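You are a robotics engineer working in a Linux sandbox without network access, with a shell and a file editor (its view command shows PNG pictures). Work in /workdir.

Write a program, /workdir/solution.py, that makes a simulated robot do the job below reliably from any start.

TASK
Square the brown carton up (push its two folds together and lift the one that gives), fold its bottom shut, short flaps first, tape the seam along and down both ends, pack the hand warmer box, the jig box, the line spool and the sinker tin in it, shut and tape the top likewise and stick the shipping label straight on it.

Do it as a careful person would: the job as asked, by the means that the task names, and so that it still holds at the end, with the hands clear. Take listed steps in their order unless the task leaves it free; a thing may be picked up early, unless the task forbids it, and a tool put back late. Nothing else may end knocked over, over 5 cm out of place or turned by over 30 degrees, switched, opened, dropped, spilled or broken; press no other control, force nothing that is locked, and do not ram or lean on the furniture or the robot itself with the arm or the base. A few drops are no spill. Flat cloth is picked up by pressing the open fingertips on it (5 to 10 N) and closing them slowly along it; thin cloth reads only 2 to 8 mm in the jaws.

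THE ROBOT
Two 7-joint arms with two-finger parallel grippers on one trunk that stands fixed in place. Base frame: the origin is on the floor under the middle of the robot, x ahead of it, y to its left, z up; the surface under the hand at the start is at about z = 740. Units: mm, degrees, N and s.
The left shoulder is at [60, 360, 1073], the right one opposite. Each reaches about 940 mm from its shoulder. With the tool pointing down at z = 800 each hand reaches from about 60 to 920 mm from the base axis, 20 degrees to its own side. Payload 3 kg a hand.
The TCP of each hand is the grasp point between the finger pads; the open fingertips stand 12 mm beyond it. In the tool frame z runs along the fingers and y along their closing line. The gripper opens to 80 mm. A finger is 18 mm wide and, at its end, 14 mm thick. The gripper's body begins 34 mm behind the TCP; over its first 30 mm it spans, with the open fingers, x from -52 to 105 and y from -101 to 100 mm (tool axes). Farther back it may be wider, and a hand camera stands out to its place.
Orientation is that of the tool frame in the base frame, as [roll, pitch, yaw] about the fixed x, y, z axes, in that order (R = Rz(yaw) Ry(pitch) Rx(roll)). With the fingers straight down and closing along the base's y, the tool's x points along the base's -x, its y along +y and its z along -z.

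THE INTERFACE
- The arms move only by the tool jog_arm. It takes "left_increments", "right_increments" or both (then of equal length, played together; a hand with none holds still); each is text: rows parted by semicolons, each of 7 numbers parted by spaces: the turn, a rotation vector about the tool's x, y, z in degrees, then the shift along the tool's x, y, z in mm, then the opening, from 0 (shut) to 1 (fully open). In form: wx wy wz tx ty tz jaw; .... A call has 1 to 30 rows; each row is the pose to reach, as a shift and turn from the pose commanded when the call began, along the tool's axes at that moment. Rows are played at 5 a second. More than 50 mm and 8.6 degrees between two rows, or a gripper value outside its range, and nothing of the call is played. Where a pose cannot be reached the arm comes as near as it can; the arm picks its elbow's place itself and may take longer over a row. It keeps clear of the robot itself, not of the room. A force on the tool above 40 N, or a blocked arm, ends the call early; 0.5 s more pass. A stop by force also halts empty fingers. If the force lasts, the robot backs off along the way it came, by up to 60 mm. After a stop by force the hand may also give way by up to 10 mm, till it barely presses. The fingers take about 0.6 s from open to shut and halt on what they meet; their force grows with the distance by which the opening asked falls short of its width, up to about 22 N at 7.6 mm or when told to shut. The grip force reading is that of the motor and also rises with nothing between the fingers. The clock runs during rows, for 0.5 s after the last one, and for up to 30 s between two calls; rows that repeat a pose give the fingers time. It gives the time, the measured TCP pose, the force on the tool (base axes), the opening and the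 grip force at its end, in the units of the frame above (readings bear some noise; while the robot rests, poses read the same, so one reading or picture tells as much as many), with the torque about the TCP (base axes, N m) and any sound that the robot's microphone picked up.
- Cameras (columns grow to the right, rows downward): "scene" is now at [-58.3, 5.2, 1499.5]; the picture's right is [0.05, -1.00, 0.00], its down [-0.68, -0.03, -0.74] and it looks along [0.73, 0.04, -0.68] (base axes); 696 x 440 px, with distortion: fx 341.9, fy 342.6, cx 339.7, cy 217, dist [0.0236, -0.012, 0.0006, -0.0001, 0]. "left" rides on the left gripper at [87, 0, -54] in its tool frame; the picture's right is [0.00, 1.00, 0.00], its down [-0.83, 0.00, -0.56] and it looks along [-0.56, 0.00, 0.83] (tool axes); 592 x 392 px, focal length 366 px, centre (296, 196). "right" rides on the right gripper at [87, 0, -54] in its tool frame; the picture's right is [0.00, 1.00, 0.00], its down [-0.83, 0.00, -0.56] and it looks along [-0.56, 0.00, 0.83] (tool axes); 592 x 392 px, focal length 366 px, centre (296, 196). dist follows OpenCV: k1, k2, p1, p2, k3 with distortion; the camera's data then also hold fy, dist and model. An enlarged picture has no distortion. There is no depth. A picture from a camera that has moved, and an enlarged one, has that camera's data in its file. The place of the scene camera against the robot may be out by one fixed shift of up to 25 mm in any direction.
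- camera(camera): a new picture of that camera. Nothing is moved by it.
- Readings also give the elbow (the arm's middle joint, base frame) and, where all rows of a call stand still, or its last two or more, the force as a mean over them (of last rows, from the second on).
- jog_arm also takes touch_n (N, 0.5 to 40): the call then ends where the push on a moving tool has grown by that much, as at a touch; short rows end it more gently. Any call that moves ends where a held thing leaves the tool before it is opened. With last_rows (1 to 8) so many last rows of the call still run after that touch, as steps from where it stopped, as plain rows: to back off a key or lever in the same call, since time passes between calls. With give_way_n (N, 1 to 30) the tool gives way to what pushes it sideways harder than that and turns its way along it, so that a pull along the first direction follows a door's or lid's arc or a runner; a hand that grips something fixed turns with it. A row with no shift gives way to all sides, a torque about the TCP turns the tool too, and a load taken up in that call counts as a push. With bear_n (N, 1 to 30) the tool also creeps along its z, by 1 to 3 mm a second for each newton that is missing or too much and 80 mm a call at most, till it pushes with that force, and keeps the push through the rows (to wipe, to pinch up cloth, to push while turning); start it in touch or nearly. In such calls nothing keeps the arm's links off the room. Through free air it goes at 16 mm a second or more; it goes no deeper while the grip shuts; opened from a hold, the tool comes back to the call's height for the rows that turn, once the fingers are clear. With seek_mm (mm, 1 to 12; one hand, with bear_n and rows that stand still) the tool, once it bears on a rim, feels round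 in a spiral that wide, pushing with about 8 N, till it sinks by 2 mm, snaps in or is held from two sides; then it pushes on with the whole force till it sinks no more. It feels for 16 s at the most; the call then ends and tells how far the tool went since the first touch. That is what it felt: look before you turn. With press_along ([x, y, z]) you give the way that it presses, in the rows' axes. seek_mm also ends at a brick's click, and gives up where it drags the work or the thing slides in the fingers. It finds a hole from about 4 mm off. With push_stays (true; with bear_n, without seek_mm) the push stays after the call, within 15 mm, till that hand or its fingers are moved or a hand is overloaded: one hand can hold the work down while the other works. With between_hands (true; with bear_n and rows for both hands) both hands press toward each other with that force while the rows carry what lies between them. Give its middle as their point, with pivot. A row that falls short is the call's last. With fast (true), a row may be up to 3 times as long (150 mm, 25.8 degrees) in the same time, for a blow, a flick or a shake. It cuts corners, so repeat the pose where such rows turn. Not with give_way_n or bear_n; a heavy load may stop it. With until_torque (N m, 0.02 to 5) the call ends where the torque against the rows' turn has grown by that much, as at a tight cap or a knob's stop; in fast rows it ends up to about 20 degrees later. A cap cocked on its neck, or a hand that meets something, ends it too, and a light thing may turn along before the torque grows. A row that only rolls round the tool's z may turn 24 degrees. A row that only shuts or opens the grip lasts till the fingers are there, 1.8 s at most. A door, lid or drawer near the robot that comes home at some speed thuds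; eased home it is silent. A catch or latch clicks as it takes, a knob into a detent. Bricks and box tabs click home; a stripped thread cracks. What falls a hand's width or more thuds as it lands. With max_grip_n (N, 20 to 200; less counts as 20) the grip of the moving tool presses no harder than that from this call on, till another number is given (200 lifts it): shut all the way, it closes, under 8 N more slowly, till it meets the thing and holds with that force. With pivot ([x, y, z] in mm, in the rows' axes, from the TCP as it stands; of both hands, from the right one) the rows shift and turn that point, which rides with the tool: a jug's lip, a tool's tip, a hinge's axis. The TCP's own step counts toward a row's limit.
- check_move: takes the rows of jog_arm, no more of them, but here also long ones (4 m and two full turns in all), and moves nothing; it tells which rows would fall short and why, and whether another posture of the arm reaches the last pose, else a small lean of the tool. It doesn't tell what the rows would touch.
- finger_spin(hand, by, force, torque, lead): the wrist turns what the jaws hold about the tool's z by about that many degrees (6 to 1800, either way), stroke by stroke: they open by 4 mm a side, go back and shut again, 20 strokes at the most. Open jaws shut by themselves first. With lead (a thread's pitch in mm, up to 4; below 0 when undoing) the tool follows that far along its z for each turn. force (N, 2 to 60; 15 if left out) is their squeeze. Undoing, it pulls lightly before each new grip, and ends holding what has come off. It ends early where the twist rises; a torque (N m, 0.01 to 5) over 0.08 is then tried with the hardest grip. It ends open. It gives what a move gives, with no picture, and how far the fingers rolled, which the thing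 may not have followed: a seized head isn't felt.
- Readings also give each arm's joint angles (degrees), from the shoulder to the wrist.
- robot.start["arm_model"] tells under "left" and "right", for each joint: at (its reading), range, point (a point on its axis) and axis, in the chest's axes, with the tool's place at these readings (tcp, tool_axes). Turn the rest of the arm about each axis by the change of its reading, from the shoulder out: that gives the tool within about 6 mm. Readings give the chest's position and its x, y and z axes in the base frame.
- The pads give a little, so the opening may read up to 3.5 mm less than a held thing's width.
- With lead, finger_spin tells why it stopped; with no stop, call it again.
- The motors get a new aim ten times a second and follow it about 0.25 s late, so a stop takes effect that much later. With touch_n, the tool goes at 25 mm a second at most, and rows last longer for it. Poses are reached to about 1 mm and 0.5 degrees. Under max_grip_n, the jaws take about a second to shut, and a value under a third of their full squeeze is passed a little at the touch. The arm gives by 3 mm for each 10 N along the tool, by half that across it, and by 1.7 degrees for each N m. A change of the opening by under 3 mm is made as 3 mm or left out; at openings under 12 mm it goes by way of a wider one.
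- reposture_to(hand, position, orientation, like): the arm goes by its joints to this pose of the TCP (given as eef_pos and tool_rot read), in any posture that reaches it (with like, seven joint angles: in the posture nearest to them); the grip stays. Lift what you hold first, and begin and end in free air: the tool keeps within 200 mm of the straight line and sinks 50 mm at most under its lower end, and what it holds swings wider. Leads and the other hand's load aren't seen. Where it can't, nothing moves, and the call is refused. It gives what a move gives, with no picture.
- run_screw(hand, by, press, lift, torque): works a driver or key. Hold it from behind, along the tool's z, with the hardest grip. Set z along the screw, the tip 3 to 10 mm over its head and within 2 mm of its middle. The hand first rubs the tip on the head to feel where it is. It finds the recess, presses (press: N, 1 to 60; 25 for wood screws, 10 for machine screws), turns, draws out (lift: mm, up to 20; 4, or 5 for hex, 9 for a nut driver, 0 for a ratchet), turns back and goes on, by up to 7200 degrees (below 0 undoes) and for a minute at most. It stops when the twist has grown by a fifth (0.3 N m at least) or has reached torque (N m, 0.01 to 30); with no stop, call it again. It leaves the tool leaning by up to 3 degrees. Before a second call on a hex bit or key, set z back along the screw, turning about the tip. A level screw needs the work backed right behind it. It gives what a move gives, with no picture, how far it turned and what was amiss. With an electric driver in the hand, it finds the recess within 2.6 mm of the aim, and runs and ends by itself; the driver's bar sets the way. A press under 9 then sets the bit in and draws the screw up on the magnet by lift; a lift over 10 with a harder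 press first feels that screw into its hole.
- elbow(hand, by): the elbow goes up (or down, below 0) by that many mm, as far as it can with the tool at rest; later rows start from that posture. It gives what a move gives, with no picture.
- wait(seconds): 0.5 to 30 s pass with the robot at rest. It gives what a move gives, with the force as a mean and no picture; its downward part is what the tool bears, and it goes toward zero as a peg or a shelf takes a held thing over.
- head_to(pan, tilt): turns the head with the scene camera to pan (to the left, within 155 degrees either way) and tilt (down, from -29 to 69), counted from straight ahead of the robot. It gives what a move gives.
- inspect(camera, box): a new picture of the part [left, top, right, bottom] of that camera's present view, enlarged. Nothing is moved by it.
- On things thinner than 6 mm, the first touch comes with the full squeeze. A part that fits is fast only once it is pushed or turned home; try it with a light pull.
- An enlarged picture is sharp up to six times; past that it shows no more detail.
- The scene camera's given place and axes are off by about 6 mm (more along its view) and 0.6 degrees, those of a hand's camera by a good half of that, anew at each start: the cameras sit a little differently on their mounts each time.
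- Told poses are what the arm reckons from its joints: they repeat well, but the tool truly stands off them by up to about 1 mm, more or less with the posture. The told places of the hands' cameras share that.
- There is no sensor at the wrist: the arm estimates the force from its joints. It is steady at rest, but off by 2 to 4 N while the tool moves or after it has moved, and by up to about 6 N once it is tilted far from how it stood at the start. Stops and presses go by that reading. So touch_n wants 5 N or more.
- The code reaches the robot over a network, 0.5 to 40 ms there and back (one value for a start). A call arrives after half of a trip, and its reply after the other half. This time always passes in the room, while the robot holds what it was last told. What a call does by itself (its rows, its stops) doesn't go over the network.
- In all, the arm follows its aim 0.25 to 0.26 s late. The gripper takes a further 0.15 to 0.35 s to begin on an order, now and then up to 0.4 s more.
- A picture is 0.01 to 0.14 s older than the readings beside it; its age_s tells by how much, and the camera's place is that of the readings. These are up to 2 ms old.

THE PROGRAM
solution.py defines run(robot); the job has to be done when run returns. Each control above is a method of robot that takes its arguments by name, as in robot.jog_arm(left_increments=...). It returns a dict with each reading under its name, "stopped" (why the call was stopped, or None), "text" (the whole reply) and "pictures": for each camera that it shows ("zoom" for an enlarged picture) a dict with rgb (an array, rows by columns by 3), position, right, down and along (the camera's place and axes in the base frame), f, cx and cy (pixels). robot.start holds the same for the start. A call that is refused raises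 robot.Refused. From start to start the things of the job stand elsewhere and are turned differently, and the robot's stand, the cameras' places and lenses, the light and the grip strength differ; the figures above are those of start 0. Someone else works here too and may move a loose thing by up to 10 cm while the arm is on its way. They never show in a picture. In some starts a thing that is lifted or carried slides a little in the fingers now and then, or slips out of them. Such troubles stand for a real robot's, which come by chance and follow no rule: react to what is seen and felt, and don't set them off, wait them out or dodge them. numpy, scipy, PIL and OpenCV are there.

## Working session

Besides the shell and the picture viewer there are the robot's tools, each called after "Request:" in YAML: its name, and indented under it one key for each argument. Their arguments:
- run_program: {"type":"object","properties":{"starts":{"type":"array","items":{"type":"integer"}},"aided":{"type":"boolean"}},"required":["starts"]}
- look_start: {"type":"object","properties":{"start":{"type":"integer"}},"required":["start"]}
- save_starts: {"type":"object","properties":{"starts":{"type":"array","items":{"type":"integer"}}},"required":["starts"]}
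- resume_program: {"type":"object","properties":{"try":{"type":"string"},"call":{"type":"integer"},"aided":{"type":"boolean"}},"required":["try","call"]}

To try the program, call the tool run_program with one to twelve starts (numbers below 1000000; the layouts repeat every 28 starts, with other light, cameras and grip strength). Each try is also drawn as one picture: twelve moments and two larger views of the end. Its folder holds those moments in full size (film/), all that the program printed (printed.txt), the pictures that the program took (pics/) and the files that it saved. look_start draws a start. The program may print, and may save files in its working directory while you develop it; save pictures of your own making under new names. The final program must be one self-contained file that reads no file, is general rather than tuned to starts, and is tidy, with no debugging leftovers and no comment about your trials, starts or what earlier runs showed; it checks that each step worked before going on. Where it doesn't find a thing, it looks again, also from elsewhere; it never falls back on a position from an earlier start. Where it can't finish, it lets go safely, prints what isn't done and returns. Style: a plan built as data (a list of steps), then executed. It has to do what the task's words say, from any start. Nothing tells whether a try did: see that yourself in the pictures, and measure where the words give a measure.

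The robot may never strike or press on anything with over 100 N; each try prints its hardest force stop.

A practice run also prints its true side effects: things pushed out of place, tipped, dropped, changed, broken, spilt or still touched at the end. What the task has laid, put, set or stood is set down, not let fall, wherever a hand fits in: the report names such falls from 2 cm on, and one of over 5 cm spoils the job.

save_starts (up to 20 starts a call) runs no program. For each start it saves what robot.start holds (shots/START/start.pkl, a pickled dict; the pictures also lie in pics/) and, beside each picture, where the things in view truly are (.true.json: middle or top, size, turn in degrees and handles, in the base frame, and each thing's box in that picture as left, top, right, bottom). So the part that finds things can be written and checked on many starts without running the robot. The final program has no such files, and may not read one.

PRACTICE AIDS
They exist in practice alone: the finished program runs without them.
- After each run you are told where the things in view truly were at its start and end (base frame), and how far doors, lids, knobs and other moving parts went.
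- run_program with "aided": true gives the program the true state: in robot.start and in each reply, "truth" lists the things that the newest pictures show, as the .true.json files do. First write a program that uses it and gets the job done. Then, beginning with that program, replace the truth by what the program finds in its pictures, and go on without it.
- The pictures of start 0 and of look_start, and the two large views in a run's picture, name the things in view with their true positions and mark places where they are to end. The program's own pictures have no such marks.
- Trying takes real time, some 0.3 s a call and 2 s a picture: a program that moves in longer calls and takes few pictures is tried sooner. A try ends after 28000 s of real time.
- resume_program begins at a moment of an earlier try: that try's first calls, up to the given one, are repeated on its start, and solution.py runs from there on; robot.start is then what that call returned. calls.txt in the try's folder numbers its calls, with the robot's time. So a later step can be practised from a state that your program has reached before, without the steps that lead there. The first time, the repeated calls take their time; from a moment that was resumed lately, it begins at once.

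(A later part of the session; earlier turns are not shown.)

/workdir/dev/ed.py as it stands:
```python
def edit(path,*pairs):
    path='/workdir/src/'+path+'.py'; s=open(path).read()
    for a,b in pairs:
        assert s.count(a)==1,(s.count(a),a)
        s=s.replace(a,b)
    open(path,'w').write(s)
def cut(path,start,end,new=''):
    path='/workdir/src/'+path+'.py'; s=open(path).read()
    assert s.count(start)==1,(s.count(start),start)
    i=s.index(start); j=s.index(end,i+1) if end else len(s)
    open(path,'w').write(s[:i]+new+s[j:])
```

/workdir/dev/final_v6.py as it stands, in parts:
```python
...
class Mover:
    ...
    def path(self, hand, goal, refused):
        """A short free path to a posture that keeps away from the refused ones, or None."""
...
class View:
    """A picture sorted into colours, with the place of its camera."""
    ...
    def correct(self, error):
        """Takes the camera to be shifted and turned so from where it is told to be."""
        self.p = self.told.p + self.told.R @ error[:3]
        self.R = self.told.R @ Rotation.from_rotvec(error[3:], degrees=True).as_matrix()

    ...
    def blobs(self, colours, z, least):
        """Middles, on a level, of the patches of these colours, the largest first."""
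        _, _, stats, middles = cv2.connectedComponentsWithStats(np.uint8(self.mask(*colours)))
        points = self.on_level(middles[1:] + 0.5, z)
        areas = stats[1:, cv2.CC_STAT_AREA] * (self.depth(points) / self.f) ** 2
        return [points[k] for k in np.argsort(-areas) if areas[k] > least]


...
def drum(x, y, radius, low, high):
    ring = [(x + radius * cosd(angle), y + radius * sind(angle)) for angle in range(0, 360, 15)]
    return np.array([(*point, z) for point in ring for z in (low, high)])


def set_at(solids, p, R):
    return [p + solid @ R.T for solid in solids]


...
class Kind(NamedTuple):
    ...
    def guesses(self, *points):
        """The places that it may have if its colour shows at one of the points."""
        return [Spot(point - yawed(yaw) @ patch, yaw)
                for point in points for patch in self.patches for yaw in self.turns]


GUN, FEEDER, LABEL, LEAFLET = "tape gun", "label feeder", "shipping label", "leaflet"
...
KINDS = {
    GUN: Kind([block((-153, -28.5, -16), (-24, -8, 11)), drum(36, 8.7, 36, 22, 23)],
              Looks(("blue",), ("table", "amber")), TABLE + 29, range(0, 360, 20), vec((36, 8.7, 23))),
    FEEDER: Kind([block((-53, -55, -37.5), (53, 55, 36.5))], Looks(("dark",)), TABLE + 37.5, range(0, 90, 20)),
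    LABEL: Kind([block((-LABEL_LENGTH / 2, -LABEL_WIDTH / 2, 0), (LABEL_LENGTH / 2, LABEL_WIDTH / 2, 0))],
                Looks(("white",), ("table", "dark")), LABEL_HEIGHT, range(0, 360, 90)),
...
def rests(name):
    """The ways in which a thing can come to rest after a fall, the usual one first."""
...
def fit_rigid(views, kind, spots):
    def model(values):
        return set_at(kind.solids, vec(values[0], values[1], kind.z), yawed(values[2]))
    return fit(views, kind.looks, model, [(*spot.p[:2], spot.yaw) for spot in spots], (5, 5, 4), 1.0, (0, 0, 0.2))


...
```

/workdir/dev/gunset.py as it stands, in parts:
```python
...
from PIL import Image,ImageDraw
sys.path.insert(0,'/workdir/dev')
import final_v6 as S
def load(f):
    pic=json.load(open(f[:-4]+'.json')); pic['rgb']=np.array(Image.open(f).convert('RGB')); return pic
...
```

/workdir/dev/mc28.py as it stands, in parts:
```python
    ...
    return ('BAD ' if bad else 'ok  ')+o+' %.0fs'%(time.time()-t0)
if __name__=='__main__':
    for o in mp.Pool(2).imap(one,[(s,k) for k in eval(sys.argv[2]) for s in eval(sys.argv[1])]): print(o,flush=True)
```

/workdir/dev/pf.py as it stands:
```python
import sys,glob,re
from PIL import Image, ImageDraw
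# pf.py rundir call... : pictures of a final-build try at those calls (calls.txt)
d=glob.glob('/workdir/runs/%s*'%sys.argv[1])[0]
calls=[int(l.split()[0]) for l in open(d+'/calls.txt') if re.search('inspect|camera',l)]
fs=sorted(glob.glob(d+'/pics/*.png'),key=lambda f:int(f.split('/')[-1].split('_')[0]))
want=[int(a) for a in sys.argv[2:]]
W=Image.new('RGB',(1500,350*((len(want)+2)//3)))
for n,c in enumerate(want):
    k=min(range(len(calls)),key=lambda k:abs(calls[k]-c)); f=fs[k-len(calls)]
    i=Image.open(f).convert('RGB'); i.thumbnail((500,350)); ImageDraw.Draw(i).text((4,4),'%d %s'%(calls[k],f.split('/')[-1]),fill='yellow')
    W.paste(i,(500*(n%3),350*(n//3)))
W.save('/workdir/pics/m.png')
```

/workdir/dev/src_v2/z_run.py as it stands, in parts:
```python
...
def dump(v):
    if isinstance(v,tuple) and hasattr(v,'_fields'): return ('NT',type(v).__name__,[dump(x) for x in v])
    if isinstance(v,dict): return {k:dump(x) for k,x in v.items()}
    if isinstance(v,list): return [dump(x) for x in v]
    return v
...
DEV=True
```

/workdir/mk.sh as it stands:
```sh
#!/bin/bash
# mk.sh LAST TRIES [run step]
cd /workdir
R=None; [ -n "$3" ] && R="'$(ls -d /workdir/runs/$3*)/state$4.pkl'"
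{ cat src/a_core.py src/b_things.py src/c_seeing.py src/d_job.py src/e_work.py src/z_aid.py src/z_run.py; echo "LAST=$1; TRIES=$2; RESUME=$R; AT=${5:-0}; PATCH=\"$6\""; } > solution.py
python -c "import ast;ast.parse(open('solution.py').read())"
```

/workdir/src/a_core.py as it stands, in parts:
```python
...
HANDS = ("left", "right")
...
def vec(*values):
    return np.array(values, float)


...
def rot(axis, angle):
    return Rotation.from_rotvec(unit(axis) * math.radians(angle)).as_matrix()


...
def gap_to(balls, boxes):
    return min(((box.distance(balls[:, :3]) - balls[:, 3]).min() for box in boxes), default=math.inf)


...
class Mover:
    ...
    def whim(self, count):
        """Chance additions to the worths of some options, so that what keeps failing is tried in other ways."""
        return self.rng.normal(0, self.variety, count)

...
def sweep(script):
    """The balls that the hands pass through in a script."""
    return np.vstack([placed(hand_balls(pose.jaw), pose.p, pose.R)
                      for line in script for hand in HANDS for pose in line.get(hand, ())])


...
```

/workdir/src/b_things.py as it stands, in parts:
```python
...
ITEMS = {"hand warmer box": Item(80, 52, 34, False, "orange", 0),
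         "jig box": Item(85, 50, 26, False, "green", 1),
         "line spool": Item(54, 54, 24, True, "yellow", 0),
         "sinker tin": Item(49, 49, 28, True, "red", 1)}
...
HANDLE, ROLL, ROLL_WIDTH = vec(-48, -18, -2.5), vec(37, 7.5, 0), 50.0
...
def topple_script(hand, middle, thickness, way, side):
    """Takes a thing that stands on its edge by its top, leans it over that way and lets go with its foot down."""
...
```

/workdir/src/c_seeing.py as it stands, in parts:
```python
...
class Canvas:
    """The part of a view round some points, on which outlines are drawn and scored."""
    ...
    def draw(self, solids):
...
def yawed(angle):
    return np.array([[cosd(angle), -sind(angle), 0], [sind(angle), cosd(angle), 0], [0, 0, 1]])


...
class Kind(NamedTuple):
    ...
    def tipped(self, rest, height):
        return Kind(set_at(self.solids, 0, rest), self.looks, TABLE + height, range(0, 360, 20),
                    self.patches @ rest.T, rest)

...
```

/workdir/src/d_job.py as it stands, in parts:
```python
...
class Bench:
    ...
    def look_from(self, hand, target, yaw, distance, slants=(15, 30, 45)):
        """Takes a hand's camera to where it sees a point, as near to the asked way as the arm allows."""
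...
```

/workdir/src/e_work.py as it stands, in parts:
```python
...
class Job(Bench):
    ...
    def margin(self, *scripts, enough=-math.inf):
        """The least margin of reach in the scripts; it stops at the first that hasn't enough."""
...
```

```bash
cd /workdir && python - <<'E'
import pickle,numpy as np,collections
from PIL import Image,ImageDraw
out=pickle.load(open('dev/gunset.pkl','rb'))
keep=[];cnt=collections.Counter()
for o in out:
    n=o[0].split('/')[-1]; cnt[n]+=1
    if n=='107_start141' or (n=='108_start142' and cnt[n] not in (1,2,3,4,5,20,40)): continue
    keep.append(o)
pickle.dump(keep,open('dev/gunset2.pkl','wb'))
W=Image.new('RGB',(150*12,130*((len(keep)+11)//12)))
for k,o in enumerate(keep):
    i=Image.open(o[1][1]).convert('RGB').crop((70,0,522,392)).resize((150,130),Image.LANCZOS)
    ImageDraw.Draw(i).text((2,2),'%d %s'%(k,o[0].split('/')[-1].replace('start','')),fill='yellow')
    W.paste(i,(150*(k%12),130*(k//12)))
W.save('pics/m.png'); print(len(keep))
E
```

```text
89
```

View /workdir/pics/m.png

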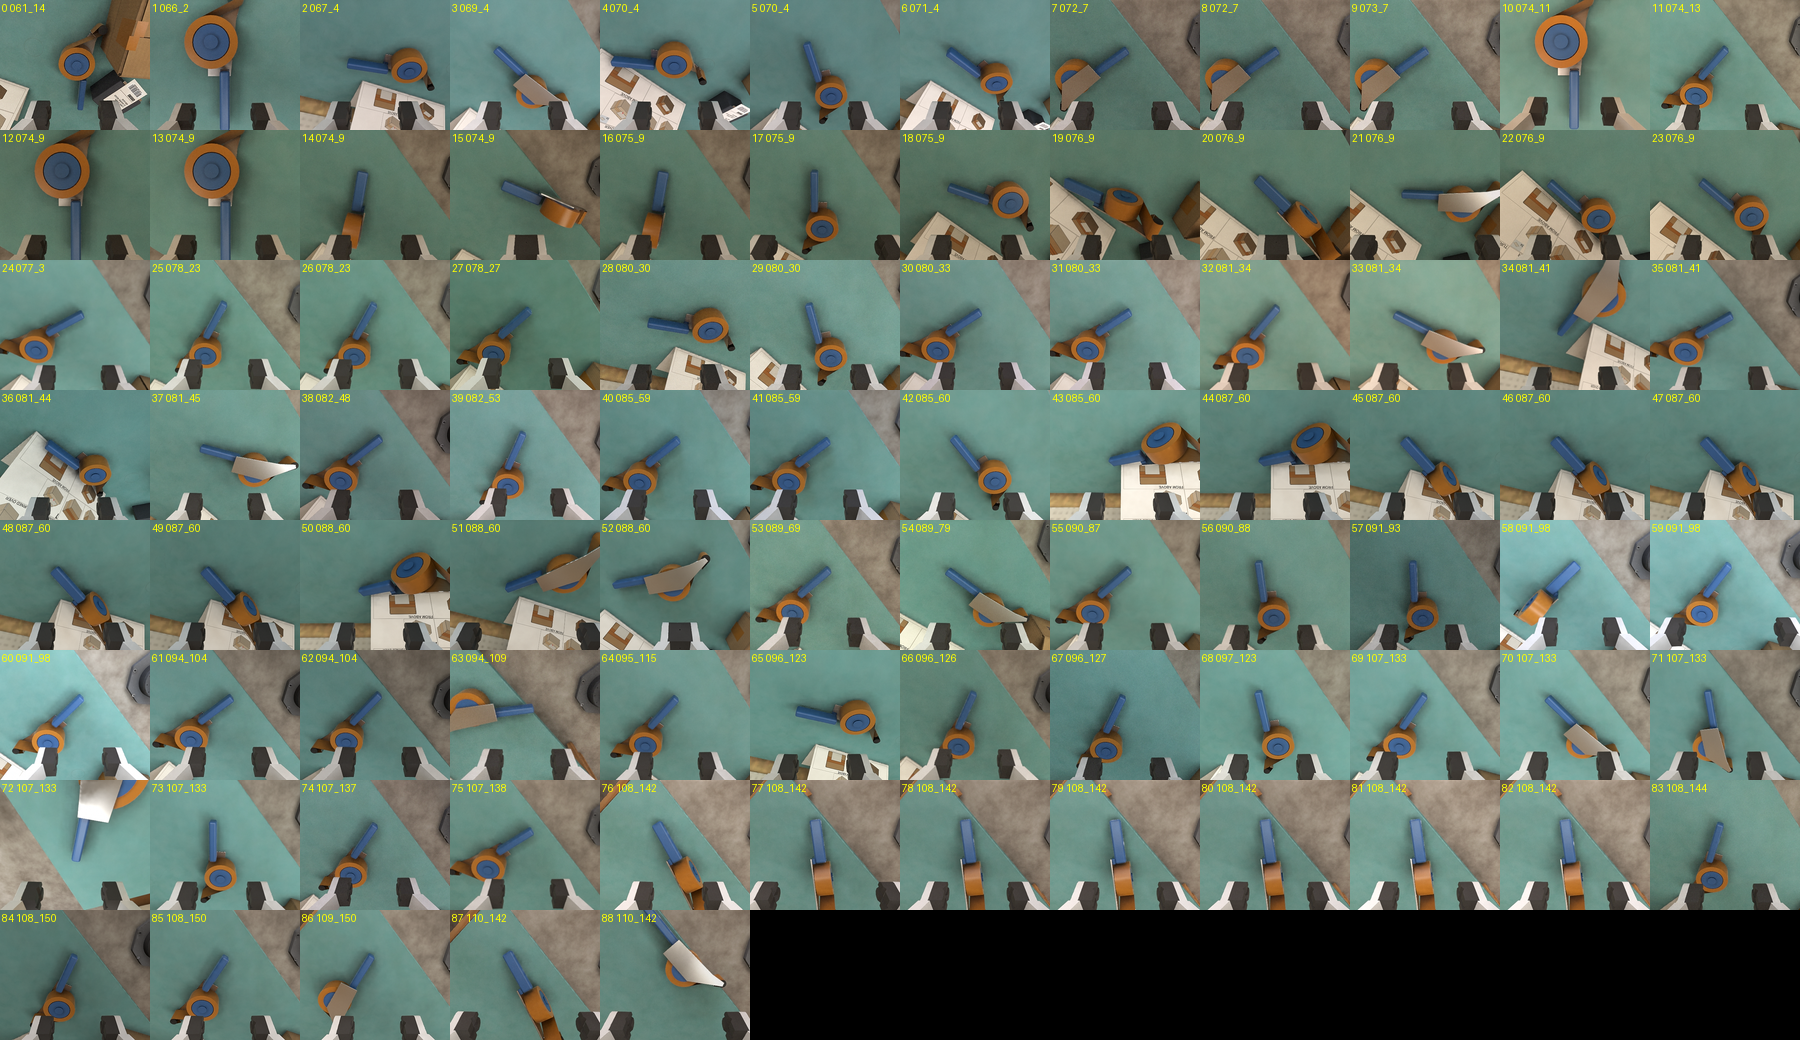

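```bash
cd /workdir && cat > dev/gunfit.py <<'E'
import sys,glob,re,json,os,pickle
import numpy as np,cv2
from PIL import Image,ImageDraw
from multiprocessing import Pool
sys.path.insert(0,'/workdir/dev')
from final_v6 import *
cv2.setNumThreads(1)
def load(f):
    pic=json.load(open(f[:-4]+'.json')); pic['rgb']=np.array(Image.open(f).convert('RGB')); return pic
SET=pickle.load(open('/workdir/dev/gunset2.pkl','rb'))
K3=[3,7,8,9,21,33,34,37,51,52,54,63,70,71,72,86,88]; KE=[14,15,16,19,20,43,44,45,46,47,48,49,50,58,76,77,78,79,80,81,82,87]
def views_of(k):
    d,fs,point=SET[k]; st=d.split('_')[-1]
    ps=sorted(glob.glob('/workdir/runs/*_%s/state3.pkl'%st))
    if not ps: return None
    err=pickle.load(open(ps[-1],'rb'))['err']
    vs=[]
    for f in fs:
        cam=f[:-4].split('_')[-1].replace('zoom','scene'); v=View(cam,load(f),None); v.correct(err[cam]); vs.append(v)
    return vs
def variants():
    base=rests(GUN); handle=KINDS[GUN].solids[0]; roll=drum(37,7.5,55,-24,24)
    strip=np.array([(x,y,z) for x,y in ((86,32),(131,-56),(129,-57),(84,31)) for z in (-24,24)],float)
    def mk(sol): return [k._replace(solids=set_at(sol,0,k.rest)) for k in base]
    return dict(old=base,full=mk([handle,roll]),strip=mk([handle,roll,strip]))
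def one(k):
    vs=views_of(k)
    if not vs: return None
    point=SET[k][2]; kind=KINDS[GUN]
    pts=[point]+[p for v in vs for p in v.blobs(kind.looks.own,kind.z+23,150)[:20] if math.dist(p,point)<170][:4]
    return {name:[fit_rigid(vs,kd,kd.guesses(*pts)) for kd in kinds] for name,kinds in variants().items()}
if __name__=='__main__':
    ks=sorted(set(K3+KE+[0,2,5,11,17,18,22,24,27,28,36,38,42,53,56,57,59,65,68,83,84]))
    with Pool(2) as p: R=dict(zip(ks,p.map(one,ks)))
    pickle.dump(R,open('/workdir/dev/gunfits.pkl','wb'))
    for k,r in R.items():
        if not r: continue
        print('%2d %s'%(k,'3' if k in K3 else 'E' if k in KE else '0'),end=' ')
        for name,fits in r.items():
            s=np.array([f.score*(1-2*f.wrong) for f in fits]); print('|',s.argmax(),*['%3.0f'%(100*x/s.max()) for x in s],end=' ')
        print()
E
time python dev/gunfit.py
```

```text
 0 0 | 0 100  71  62  69 | 0 100  57  51  80 | 0 100  47  36  67 
 2 0 | 0 100  45  61  72 | 0 100  48  43  84 | 0 100  39  25  61 
 3 3 | 3  36  47  -6 100 | 3  62  59  -8 100 | 3  38  53 -18 100 
 5 0 | 0 100  44  20  70 | 0 100  50  21  80 | 0 100  39  18  60 
 7 3 | 3  22  37  -1 100 | 3  54  45   0 100 | 3  20  44 -11 100 
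 8 3 | 3  22  37  -1 100 | 3  54  45   0 100 | 3  48  44 -11 100 
 9 3 | 3  22  37  -1 100 | 3  53  45   0 100 | 3  34  44 -11 100 
11 0 | 0 100  44  30  71 | 0 100  48  20  80 | 0 100  45  13  52 
14 E | 1   9 100  28  43 | 1  29 100  16  45 | 1  21 100  11  50 
15 E | 1  78 100  48  75 | 1  84 100  64  70 | 1  76 100  41  67 
16 E | 1   9 100  27  43 | 1  29 100  16  46 | 1  22 100  11  50 
17 0 | 0 100  44  31  72 | 0 100  49  28  81 | 0 100  40  23  57 
18 0 | 0 100  65  29  62 | 0 100  52  26  79 | 0 100  42  23  59 
19 E | 1  90 100  80  81 | 1  84 100  73  81 | 3  92  97  95 100 
20 E | 1  62 100  87  76 | 3  95  83  89 100 | 0 100  76  97  96 
21 3 | 3  30  22  28 100 | 3  50  43  21 100 | 3  17  40  21 100 
22 0 | 0 100  70  62  70 | 0 100  66  52  76 | 0 100  52  42  67 
24 0 | 0 100  48  43  74 | 0 100  48  26  79 | 0 100  45  14  67 
27 0 | 0 100  55  50  79 | 0 100  55  46  82 | 0 100  50  44  66 
28 0 | 0 100  44  47  72 | 0 100  46  27  84 | 0 100  37  23  61 
33 3 | 3  29  44  -9 100 | 3  63  57 -10 100 | 3  39  42 -22 100 
34 3 | 3  42  15  21 100 | 3  83  35  21 100 | 3  51  17  17 100 
36 0 | 0 100  62  69  80 | 0 100  72  62  75 | 0 100  66  53  77 
37 3 | 3  20  30  -7 100 | 3  67  40  -4 100 | 3  35  36 -16 100 
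42 0 | 0 100  51  30  68 | 0 100  53  34  81 | 0 100  43  34  60 
43 E | 1  90 100  99  77 | 1  97 100  83  92 | 0 100  85  62  93 
44 E | 1  91 100  97  72 | 1  94 100  83  90 | 0 100  84  60  94 
45 E | 3  99  83  75 100 | 0 100  88  55  94 | 0 100  87  60  98 
46 E | 3 100  84  75 100 | 0 100  88  55  94 | 0 100  87  60  98 
47 E | 3 100  83  75 100 | 0 100  88  55  94 | 0 100  87  60  98 
48 E | 3  98  83  74 100 | 0 100  89  55  94 | 0 100  87  60  98 
49 E | 3  99  83  75 100 | 0 100  88  55  93 | 0 100  87  60  97 
50 E | 1  91 100  97  73 | 1  95 100  83  90 | 0 100  84  60  94 
51 3 | 3  37  26  33 100 | 3  78  25  19 100 | 3  51  27   9 100 
52 3 | 3  29  26   7 100 | 3  79  38  15 100 | 3  48  22  -5 100 
53 0 | 0 100  46  30  74 | 0 100  50  20  80 | 0 100  46  11  63 
54 3 | 3  34  50  21 100 | 3  64  62  -0 100 | 3  45  52 -12 100 
57 0 | 0 100  41  27  70 | 0 100  46  25  78 | 0 100  37  21  55 
58 E | 1  12 100  26  52 | 1  24 100   5  36 | 1  17 100   7  23 
59 0 | 0 100  40  53  68 | 0 100  44  37  79 | 0 100  42  33  69 
65 0 | 0 100  44  21  72 | 0 100  46  26  83 | 0 100  35  23  60 
68 0 | 0 100  42  20  70 | 0 100  48  18  79 | 0 100  38  16  59 
76 E | 1  85 100  87  72 | 1  82 100  42  76 | 1  80 100  59  85 
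77 E | 0 100  96  72  71 | 1  80 100  64  72 | 1  78 100  33  68 
78 E | 0 100  96  72  70 | 1  81 100  64  72 | 1  78 100  33  69 
79 E | 0 100  96  72  70 | 1  80 100  63  72 | 1  78 100  33  68 
80 E | 0 100  96  72  71 | 1  81 100  64  73 | 1  79 100  34  68 
81 E | 0 100  96  72  71 | 1  80 100  64  72 | 1  78 100  33  68 
82 E | 0 100  95  72  71 | 1  81 100  64  73 | 1  79 100  33  68 
83 0 | 0 100  34  34  70 | 0 100  42  26  79 | 0 100  37  27  69 
84 0 | 0 100  41  28  68 | 0 100  45  19  79 | 0 100  41  22  50 
86 3 | 3  38  45  -3 100 | 3  61  55  -1 100 | 3  43  53  -8 100 
87 E | 1  85 100  88  71 | 1  82 100  42  76 | 1  80 100  60  82 
88 3 | 3  31  36  28 100 | 3  50  49  51 100 | 3  67  53  50 100 
real	7m51.765s
user	15m35.027s
sys	0m0.614s
```

```bash
cd /workdir && python - <<'E'
s=open('dev/gunfit.py').read()
s=s.replace("    def mk(sol)","    base[2]=base[0].tipped(rot(X,-90)@rot(Z,-21.4),48.4)\n    def mk(sol)")
s=s.replace(",strip=mk([handle,roll,strip]))",")")
s=s.replace("ks=sorted(set(K3+KE+[0,2,5,11,17,18,22,24,27,28,36,38,42,53,56,57,59,65,68,83,84]))","ks=[0,2,3,7,14,15,19,20,21,22,27,34,36,43,45,50,51,54,58,59,76,77,82,87,88]")
s=s.replace("for x in s],end=' ')","for x in s],'%.2f %.2f'%fits[s.argmax()][2:],end=' ')")
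open('dev/gunfit.py','w').write(s)
E
time python dev/gunfit.py
```

```text
 0 0 | 0 100  71  78  69 0.84 0.00 | 0 100  57  50  80 0.77 0.00 
 2 0 | 0 100  45  95  72 0.90 0.00 | 0 100  48  58  84 0.88 0.00 
 3 3 | 3  36  47  46 100 0.57 0.00 | 3  62  59  39 100 0.40 0.00 
 7 3 | 3  22  37  60 100 0.72 0.00 | 3  54  45  37 100 0.47 0.00 
14 E | 1   9 100  26  43 0.90 0.01 | 1  29 100  78  45 0.72 0.16 
15 E | 2  73  94 100  71 0.73 0.01 | 1  84 100  99  70 0.65 0.02 
19 E | 2  79  88 100  71 0.86 0.00 | 2  77  91 100  73 0.85 0.00 
20 E | 2  60  96 100  73 0.63 0.07 | 3  95  83  83 100 0.48 0.09 
21 3 | 3  30  22  37 100 0.65 0.00 | 3  50  43  34 100 0.38 0.00 
22 0 | 2  96  68 100  67 0.91 0.01 | 0 100  66  73  76 0.90 0.00 
27 0 | 2  94  51 100  74 0.86 0.02 | 0 100  55  64  82 0.87 0.00 
34 3 | 3  42  15  63 100 0.65 0.00 | 3  83  35  36 100 0.41 0.00 
36 0 | 2  99  62 100  80 0.90 0.00 | 0 100  72  76  75 0.85 0.00 
43 E | 2  81  90 100  69 0.88 0.00 | 2  90  93 100  86 0.85 0.00 
45 E | 2  79  67 100  80 0.93 0.00 | 2  94  83 100  88 0.93 0.00 
50 E | 2  81  88 100  65 0.88 0.00 | 2  87  92 100  83 0.85 0.00 
51 3 | 3  37  26  38 100 0.61 0.00 | 3  78  25  22 100 0.42 0.00 
54 3 | 3  34  50  46 100 0.60 0.00 | 3  64  62  45 100 0.42 0.00 
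58 E | 1  12 100  48  52 0.77 0.00 | 1  24 100  71  36 0.66 0.08 
59 0 | 0 100  40  99  68 0.95 0.00 | 0 100  44  54  79 0.90 0.00 
76 E | 2  66  78 100  56 0.90 0.00 | 2  71  86 100  65 0.89 0.00 
77 E | 2  70  68 100  50 0.81 0.00 | 2  65  81 100  58 0.83 0.00 
82 E | 2  71  67 100  50 0.81 0.00 | 2  65  81 100  59 0.83 0.00 
87 E | 2  66  78 100  56 0.90 0.00 | 2  71  86 100  65 0.89 0.00 
88 3 | 3  31  36  38 100 0.62 0.00 | 3  50  49  48 100 0.39 0.00 
real	2m2.557s
user	4m3.010s
sys	0m0.267s
```

```bash
cd /workdir && grep -n "def whim" -A4 src/a_core.py; cat > dev/gunfit2.py <<'E'
import sys; sys.path.insert(0,'/workdir/dev')
from gunfit import *
R=pickle.load(open('/workdir/dev/gunfits.pkl','rb')); V=variants()
for k,r in R.items():
    vs=views_of(k); s=[];t=[]
    for f,kd in zip(r['old'],V['full']):
        sol=set_at(kd.solids,vec(*f.values[:2],kd.z),yawed(f.values[2]))
        cs=[Canvas(v,kd.looks,np.concatenate(sol),30,1.0) for v in vs]
        s.append(sum(c.weights@c.draw(sol).ravel() for c in cs)); t.append(f.score*(1-2*f.wrong))
    s=np.array(s);t=np.array(t); u=np.array([f.score for f in r['full']])
    w=np.array([1-2*f.wrong for f in r['old']])
    print('%2d %s'%(k,'3' if k in K3 else 'E' if k in KE else '0'),end=' ')
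    for a in (s,s*w,s+t,u,u+t): print('|',a.argmax(),*['%3.0f'%(100*x/a.max()) for x in a],end=' ')
    print()
E
python dev/gunfit2.py
```

```text
364:    def whim(self, count):
365-        """Chance additions to the worths of some options, so that what keeps failing is tried in other ways."""
366-        return self.rng.normal(0, self.variety, count)
367-
368-    def measured(self, hand):
 0 0 | 0 100  68  59  51 | 0 100  61  57  51 | 0 100  69  66  58 | 0 100  64  53  82 | 0 100  66  62  77 
 2 0 | 0 100  63  71  89 | 0 100  49  70  79 | 0 100  55  81  82 | 0 100  61  68  89 | 0 100  55  79  82 
 3 3 | 3  65  67  46 100 | 3  56  59  42 100 | 3  51  57  46 100 | 3  69  66  46 100 | 3  53  57  46 100 
 7 3 | 3  66  50  42 100 | 3  53  44  40 100 | 3  45  44  50 100 | 3  60  50  43 100 | 3  43  44  51 100 
14 E | 1  31 100  82  52 | 1  12 100  45  35 | 1  19 100  51  47 | 1  50 100  85  68 | 1  28 100  53  55 
15 E | 1  36 100  82  78 | 1  32 100  79  70 | 1  55 100  93  76 | 2  93  99 100  81 | 2  84  97 100  76 
19 E | 2  81  87 100  63 | 2  75  84 100  59 | 2  80  88 100  66 | 2  90  94 100  87 | 2  85  91 100  80 
20 E | 1  60 100  72  78 | 1  67 100  84  85 | 1  61 100  86  77 | 2  82  99 100  82 | 2  72  98 100  78 
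21 3 | 3  58  19 -10 100 | 3  52  17  -9 100 | 3  44  21  12 100 | 3  53  48  40 100 | 3  42  36  38 100 
22 0 | 0 100  72  77  87 | 0 100  66  76  75 | 0 100  71  87  80 | 0 100  70  75  76 | 0 100  70  86  73 
27 0 | 0 100  64  67  86 | 0 100  55  65  80 | 0 100  60  82  83 | 0 100  62  69  86 | 0 100  59  83  83 
34 3 | 3 -56  45  45 100 | 3 -50  33  40 100 | 3 -10  31  54 100 | 3  87  44  45 100 | 3  66  30  54 100 
36 0 | 0 100  74  82  88 | 0 100  67  82  85 | 0 100  69  90  85 | 0 100  75  80  75 | 0 100  70  88  77 
43 E | 2  98  87 100  89 | 2  90  84 100  75 | 2  91  88 100  81 | 2  99  95 100  95 | 2  92  93 100  84 
45 E | 2  97  84 100  94 | 2  94  74 100  87 | 2  89  77 100  88 | 2  96  89 100  93 | 2  89  80 100  88 
50 E | 2  98  86 100  91 | 2  88  83 100  75 | 2  91  87 100  80 | 2  98  94 100  94 | 2  91  92 100  82 
51 3 | 3  72   5  25 100 | 3  64   4  21 100 | 3  56  15  31 100 | 3  84  33  30 100 | 3  63  30  33 100 
54 3 | 3  68  67  50 100 | 3  59  61  46 100 | 3  52  59  48 100 | 3  71  66  50 100 | 3  54  58  48 100 
58 E | 1  37 100  77  45 | 1  19 100  55  35 | 1  25 100  62  48 | 1  44 100  80  58 | 1  28 100  64  55 
59 0 | 0 100  59  65  81 | 0 100  42  61  71 | 0 100  51  78  76 | 0 100  57  65  84 | 0 100  50  78  78 
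76 E | 2  79  89 100  60 | 2  71  83 100  48 | 2  73  84 100  58 | 2  83  90 100  81 | 2  75  85 100  70 
77 E | 2  74  86 100  60 | 2  70  76 100  46 | 2  72  77 100  55 | 2  78  86 100  74 | 2  74  78 100  64 
82 E | 2  76  86 100  60 | 2  71  76 100  46 | 2  73  78 100  56 | 2  78  87 100  75 | 2  75  78 100  64 
87 E | 2  78  89 100  60 | 2  70  83 100  48 | 2  73  84 100  58 | 2  83  91 100  81 | 2  76  85 100  70 
88 3 | 3  54  52  29 100 | 3  49  45  29 100 | 3  44  45  33 100 | 3  53  49  49 100 | 3  43  43  44 100 
```

```bash
cd /workdir && python - <<'E'
import sys; sys.path.insert(0,'dev')
from ed import edit
edit('c_seeing',('''    """A rigid thing as the cameras see it: its middle's height, the middles of its colours, how it rests."""
''','''    """A rigid thing as the cameras see it: its middle's height, the middles of its colours, how it rests.

    Veiled parts have its colours from some sides only."""
'''),
('''    rest: np.ndarray = np.eye(3)

    @property''','''    rest: np.ndarray = np.eye(3)
    veiled: list = []

    @property'''),
('''                    self.patches @ rest.T, rest)''','''                    self.patches @ rest.T, rest, set_at(self.veiled, 0, rest))'''),
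('''patches=vec((37, 20, 0), (0, 0, 0), (-94, -18, 0)))''','''patches=vec((37, 20, 0), (0, 0, 0), (-94, -18, 0)), veiled=[roll])'''),
('''kind.tipped(rot(X, -90) @ rot(Z, 21), 63),''','''kind.tipped(rot(X, -90) @ rot(Z, -21.4), 48.4),'''),
('''def fit_kind(''','''def likeness(views, kind, found):
    """How well a fit agrees with the views, if the veiled parts count too."""
    solids = set_at(kind.solids + kind.veiled, vec(*found.values[:2], kind.z), yawed(found.values[2]))
    canvases = [Canvas(view, kind.looks, np.concatenate(solids), 30, 1.0) for view in views]
    whole = sum(canvas.weights @ canvas.draw(solids).ravel() for canvas in canvases)
    return (found.score + whole) * (1 - 2 * found.wrong)


def fit_kind('''),
('''    likeness = cv2.matchTemplate(''','''    matches = cv2.matchTemplate('''),('cv2.minMaxLoc(likeness)','cv2.minMaxLoc(matches)'))
edit('d_job',('''        views += [self.look_from(HANDS[int(point[1] < -100)], point, yaw, 360, (25, 40)) for yaw in (50, -50)]
''','''        views += [self.look_from(HANDS[int(point[1] < -100)], point, yaw, 360, (25, 40))
                  for yaw in (50, -50) + 4 * self.mover.whim(2)]
'''),
('''        best = int(np.argmax([found.score * (1 - 2 * found.wrong + 0.03 * (k == 0)) for k, found in enumerate(fits)]))
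        if DEV: print('rests',*['%.0f/%.2f/%.2f'%f[1:] for f in fits],end=' ')
''','''        best = int(np.argmax([likeness(views, kind, fits[k]) * (1 if k else 1.03) for k, kind in enumerate(kinds)]))
        if DEV: print('rests',best,*['%.0f/%.2f/%.2f'%(likeness(views,k,f),*f[2:]) for k,f in zip(kinds,fits)],end=' ')
'''))
E
./mk.sh 17 2 109_start142 17 507 "job.forget(GUN); job.gun_at_home=False"
seq(){ awk '{k=substr($4,1,3); if(k==p){n++} else {if(p!="")printf "%s%s@%d ",p,(n>1?"x"n:""),s; p=k;n=1;s=$1}}' runs/$1/calls.txt | tr ' ' '\n' | awk -F@ -v a=$2 -v b=$3 '($2>=a&&$2<=b)' | tr '\n' ' '; echo; }; seq 108_start150 32 170; seq 108_start144 400 620
```

```text
cam@32 jog@33 repx3@34 cam@37 jog@38 cam@39 jogx4@40 rep@44 jogx5@45 cam@50 jog@51 repx2@52 cam@54 jog@55 cam@56 jogx5@57 repx5@62 insx6@67 repx4@73 cam@77 repx2@78 cam@80 jog@81 repx2@82 cam@84 jog@85 cam@86 jogx4@87 repx4@91 jogx5@95 cam@100 jog@101 rep@102 cam@103 jog@104 cam@105 jogx5@106 repx2@111 insx4@113 repx2@117 insx3@119 jogx5@122 repx2@127 insx3@129 jog@132 repx4@133 ins@137 jog@138 ins@139 jogx3@140 repx4@143 insx4@147 repx5@151 ins@156 jog@157 ins@158 jogx7@159 wai@166 jog@167 repx5@168 
insx3@402 jog@405 repx2@406 cam@408 jog@409 cam@410 jog@411 repx2@412 cam@414 jog@415 cam@416 jogx6@417 repx2@423 insx4@425 repx2@429 cam@431 jog@432 repx5@433 insx3@438 jogx3@441 repx3@444 insx3@447 jog@450 repx3@451 jogx5@454 ins@459 rep@460 cam@461 repx2@462 cam@464 repx2@465 jogx5@467 ins@472 rep@473 cam@474 repx2@475 cam@477 repx2@478 jogx5@480 ins@485 rep@486 cam@487 repx2@488 cam@490 repx2@491 jogx5@493 ins@498 rep@499 cam@500 repx2@501 cam@503 repx2@504 jogx5@506 ins@511 rep@512 cam@513 repx2@514 cam@516 repx2@517 jogx5@519 ins@524 rep@525 cam@526 repx2@527 cam@529 repx2@530 jogx5@532 ins@537 rep@538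 cam@539 repx2@540 cam@542 repx2@543 jogx5@545 ins@550 rep@551 cam@552 repx2@553 cam@555 jog@556 repx2@557 insx4@559 jog@563 repx4@564 jogx5@568 ins@573 rep@574 cam@575 repx2@576 cam@578 repx2@579 jogx5@581 ins@586 repx2@587 cam@589 repx3@590 cam@593 repx2@594 jogx5@596 ins@601 repx2@602 cam@604 repx3@605 cam@608 repx3@609 jogx5@612 ins@617 rep@618 cam@619 repx2@620 
```

Request:
resume_program:
  try: "108_start142"
  call: 506

```text
start 142: the program ran to its end; ended at 1136 s after 160 calls; force stops 0; side effects: hand warmer box was let fall 2 cm into its place; line spool was let fall 2 cm into its place; sinker tin was let fall 2 cm into its place; picture: runs/111_start142/film.png
truly, at the start (base frame, mm): brown carton middle [700.0, -175.0, 742.0], turned -90.0 degrees; hand warmer box middle [741.0, 0.0, 757.0], turned -15.0 degrees; brown carton inside top [655.0, -175.0, 818.0], turned -90.0 degrees; jig box middle [578.0, -2.0, 753.0], turned -20.0 degrees; line spool middle [732.0, 141.0, 752.0], turned 130.0 degrees; sinker tin middle [624.0, 101.0, 754.0], turned -124.0 degrees; shipping label middle [880.0, 47.0, 815.0], turned -60.0 degrees; brown carton back bottom flap middle [611.0, -325.0, 751.0], turned to 0.0 degrees (shut 90.0, open 0.0); brown carton right bottom flap middle [615.0, -350.0, 744.0], turned to -0.0 degrees (shut 90.0, open 0.0); brown carton front bottom flap middle [611.0, -175.0, 742.0], turned to 0.0 degrees (shut 90.0, open 0.0); brown carton back wall middle [700.0, -325.0, 751.0], turned to 178.0 degrees (shut 90.0, open 0.0); brown carton left bottom flap middle [615.0, -150.0, 748.0], turned to 0.0 degrees (shut 90.0, open 0.0); brown carton left wall middle [700.0, -150.0, 748.0], turned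 to 2.0 degrees (shut 90.0, open 0.0); brown carton back top flap middle [789.0, -325.0, 751.0], turned to 0.0 degrees (shut 90.0, open 0.0); brown carton front top flap middle [789.0, -175.0, 742.0], turned to 0.0 degrees (shut 90.0, open 0.0); brown carton left top flap middle [785.0, -150.0, 748.0], turned to 0.0 degrees (shut 90.0, open 0.0)
truly, at the end (base frame, mm): brown carton middle [691.0, -30.0, 792.0], turned -61.0 degrees; jig box middle [635.0, -126.0, 760.0], turned -132.0 degrees; shipping label middle [880.0, 47.0, 815.0], turned -60.0 degrees; brown carton right top flap middle [656.0, -124.0, 839.0], turned to 90.0 degrees (shut 90.0, open 0.0); brown carton right wall middle [674.0, -157.0, 792.0], turned to 89.6 degrees (shut 90.0, open 0.0); brown carton back top flap middle [591.0, -87.0, 843.0], turned to 90.2 degrees (shut 90.0, open 0.0); brown carton front top flap middle [658.0, -49.0, 843.0], turned to 90.3 degrees (shut 90.0, open 0.0); brown carton right bottom flap middle [656.0, -124.0, 745.0], turned to 89.7 degrees (shut 90.0, open 0.0); blue tape gun middle [764.0, -526.0, 769.0], turned 27.0 degrees; brown carton back wall middle [558.0, -106.0, 792.0], turned to 90.4 degrees (shut 90.0, open 0.0); brown carton left top flap middle [593.0, -13.0, 839.0], turned to 90.0 degrees (shut 90.0, open 0.0); leaflet middle [1080.0, -384.0, 873.0], turned -96.0 degrees; brown carton left wall middle [574.0, 21.0, 792.0], turned to 89.6 degrees (shut 90.0, open 0.0); label feeder middle [902.0, 60.0, 777.0], turned -60.0 degrees
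truly, parts that move: brown carton back bottom flap turns from 90 (shut) to 0 (open) degrees: 0 at the start, 0 to 90 on the way, 90 at the end; brown carton right bottom flap turns from 90 (shut) to 0 (open) degrees: -0 at the start, -0 to 89.7 on the way, 89.7 at the end; brown carton front bottom flap turns from 90 (shut) to 0 (open) degrees: 0 at the start, 0 to 0 on the way, 0 at the end; brown carton back wall turns from 90 (shut) to 0 (open) degrees: 178 at the start, 90.4 to 178 on the way, 90.4 at the end; brown carton left bottom flap turns from 90 (shut) to 0 (open) degrees: 0 at the start, 0 to 0 on the way, 0 at the end; brown carton left wall turns from 90 (shut) to 0 (open) degrees: 2 at the start, 2 to 89.6 on the way, 89.6 at the end; brown carton back top flap turns from 90 (shut) to 0 (open) degrees: 0 at the start, 0 to 90.3 on the way, 90.2 at the end; brown carton front top flap turns from 90 (shut) to 0 (open) degrees: 0 at the start, 0 to 90.3 on the way, 90.3 at the end
rests 2 40752/0.82/0.05 47600/0.86/0.03 61109/0.89/0.00 31638/0.80/0.10 topple [-520. -595.]
draw [ 620. -680.  788.] 78 [ 628. -644.  850.] [30. 52.  0.] 16 18 46
rests 2 34715/0.79/0.05 41032/0.84/0.04 52429/0.88/0.00 18773/0.78/0.11 topple [-857. -624.]
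draw [ 613. -677.  788.] 69 [ 626. -642.  850.] [ 30. -52.   0.] 16 18 28
rests 2 29859/0.71/0.05 38310/0.73/0.04 51744/0.74/0.00 15957/0.69/0.13 topple [-602. -603.]
draw [ 607. -671.  788.] 64 [ 623. -637.  850.] [  0. -60.   0.] 16 18 42
rests 2 32571/0.72/0.04 38315/0.72/0.05 52541/0.74/0.00 18368/0.69/0.13 topple [-948. -680.]
draw [ 606. -669.  788.] 60 [ 625. -637.  850.] [60.  0.  0.] 16 18 26
rests 2 37642/0.76/0.03 42792/0.78/0.03 47019/0.78/0.04 17633/0.68/0.17 topple [-818.  -69.]
draw [ 594. -640.  788.] 27 [ 627. -623.  850.] [  60. -104.    0.] 14 18 18
rests 0 59166/0.85/0.00 26917/0.66/0.13 44899/0.80/0.03 40927/0.71/0.07 drift 2 1.0 -0.9 0.1 0.0 -0.7 -0.5 0.2 -5.8 -0.3 ccccoff -0/48 -0/48 17@507 snap;
```

```bash
cd /workdir && python - <<'E'
import sys; sys.path.insert(0,'dev')
from ed import edit
edit('e_work',('''lays''' if 0 else '''flat again; the gun goes on its plate."""''','''flat again; the gun on its plate if the arm allows."""'''),
('''            middle, thickness, ways = spot.p + R @ ROLL, ROLL_WIDTH, [-R[:, 2]]
''','''            middle, thickness = spot.p + R @ ROLL, ROLL_WIDTH
'''),
('''            middle, thickness, ways = spot.p, ITEMS[name].height, [-R[:, 2], R[:, 2]]
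        scripts = [topple_script(hand, middle, thickness, way, side) for way in ways for side in (1, -1)]
        worths = [min(self.margin(script), gap_to(sweep(script), boxes) + 15) for script in scripts]
''','''            middle, thickness = spot.p, ITEMS[name].height
        scripts = [topple_script(hand, middle, thickness, R[:, 2] * way, side) for way in (-1, 1) for side in (1, -1)]
        worths = [min(self.margin(script), gap_to(sweep(script), boxes) + 15) for script in scripts]
        if name == GUN and max(worths[:2]) > 0:
            del worths[2:]
'''))
E
python dev/pf.py 108_start144 408 410 414 416 425 431 459 461 474 555 575 619; cp pics/m.png pics/m1.png; python dev/pf.py 108_start150 54 56 67 77 80 84 86 100 103; python - <<'E'
from PIL import Image
a=Image.open('/workdir/pics/m1.png'); a.resize((1200,1120),Image.LANCZOS).save('/workdir/pics/m1.png')
a=Image.open('/workdir/pics/m.png'); a.resize((1200,840),Image.LANCZOS).save('/workdir/pics/m.png')
E
```

```text
(no output)
```

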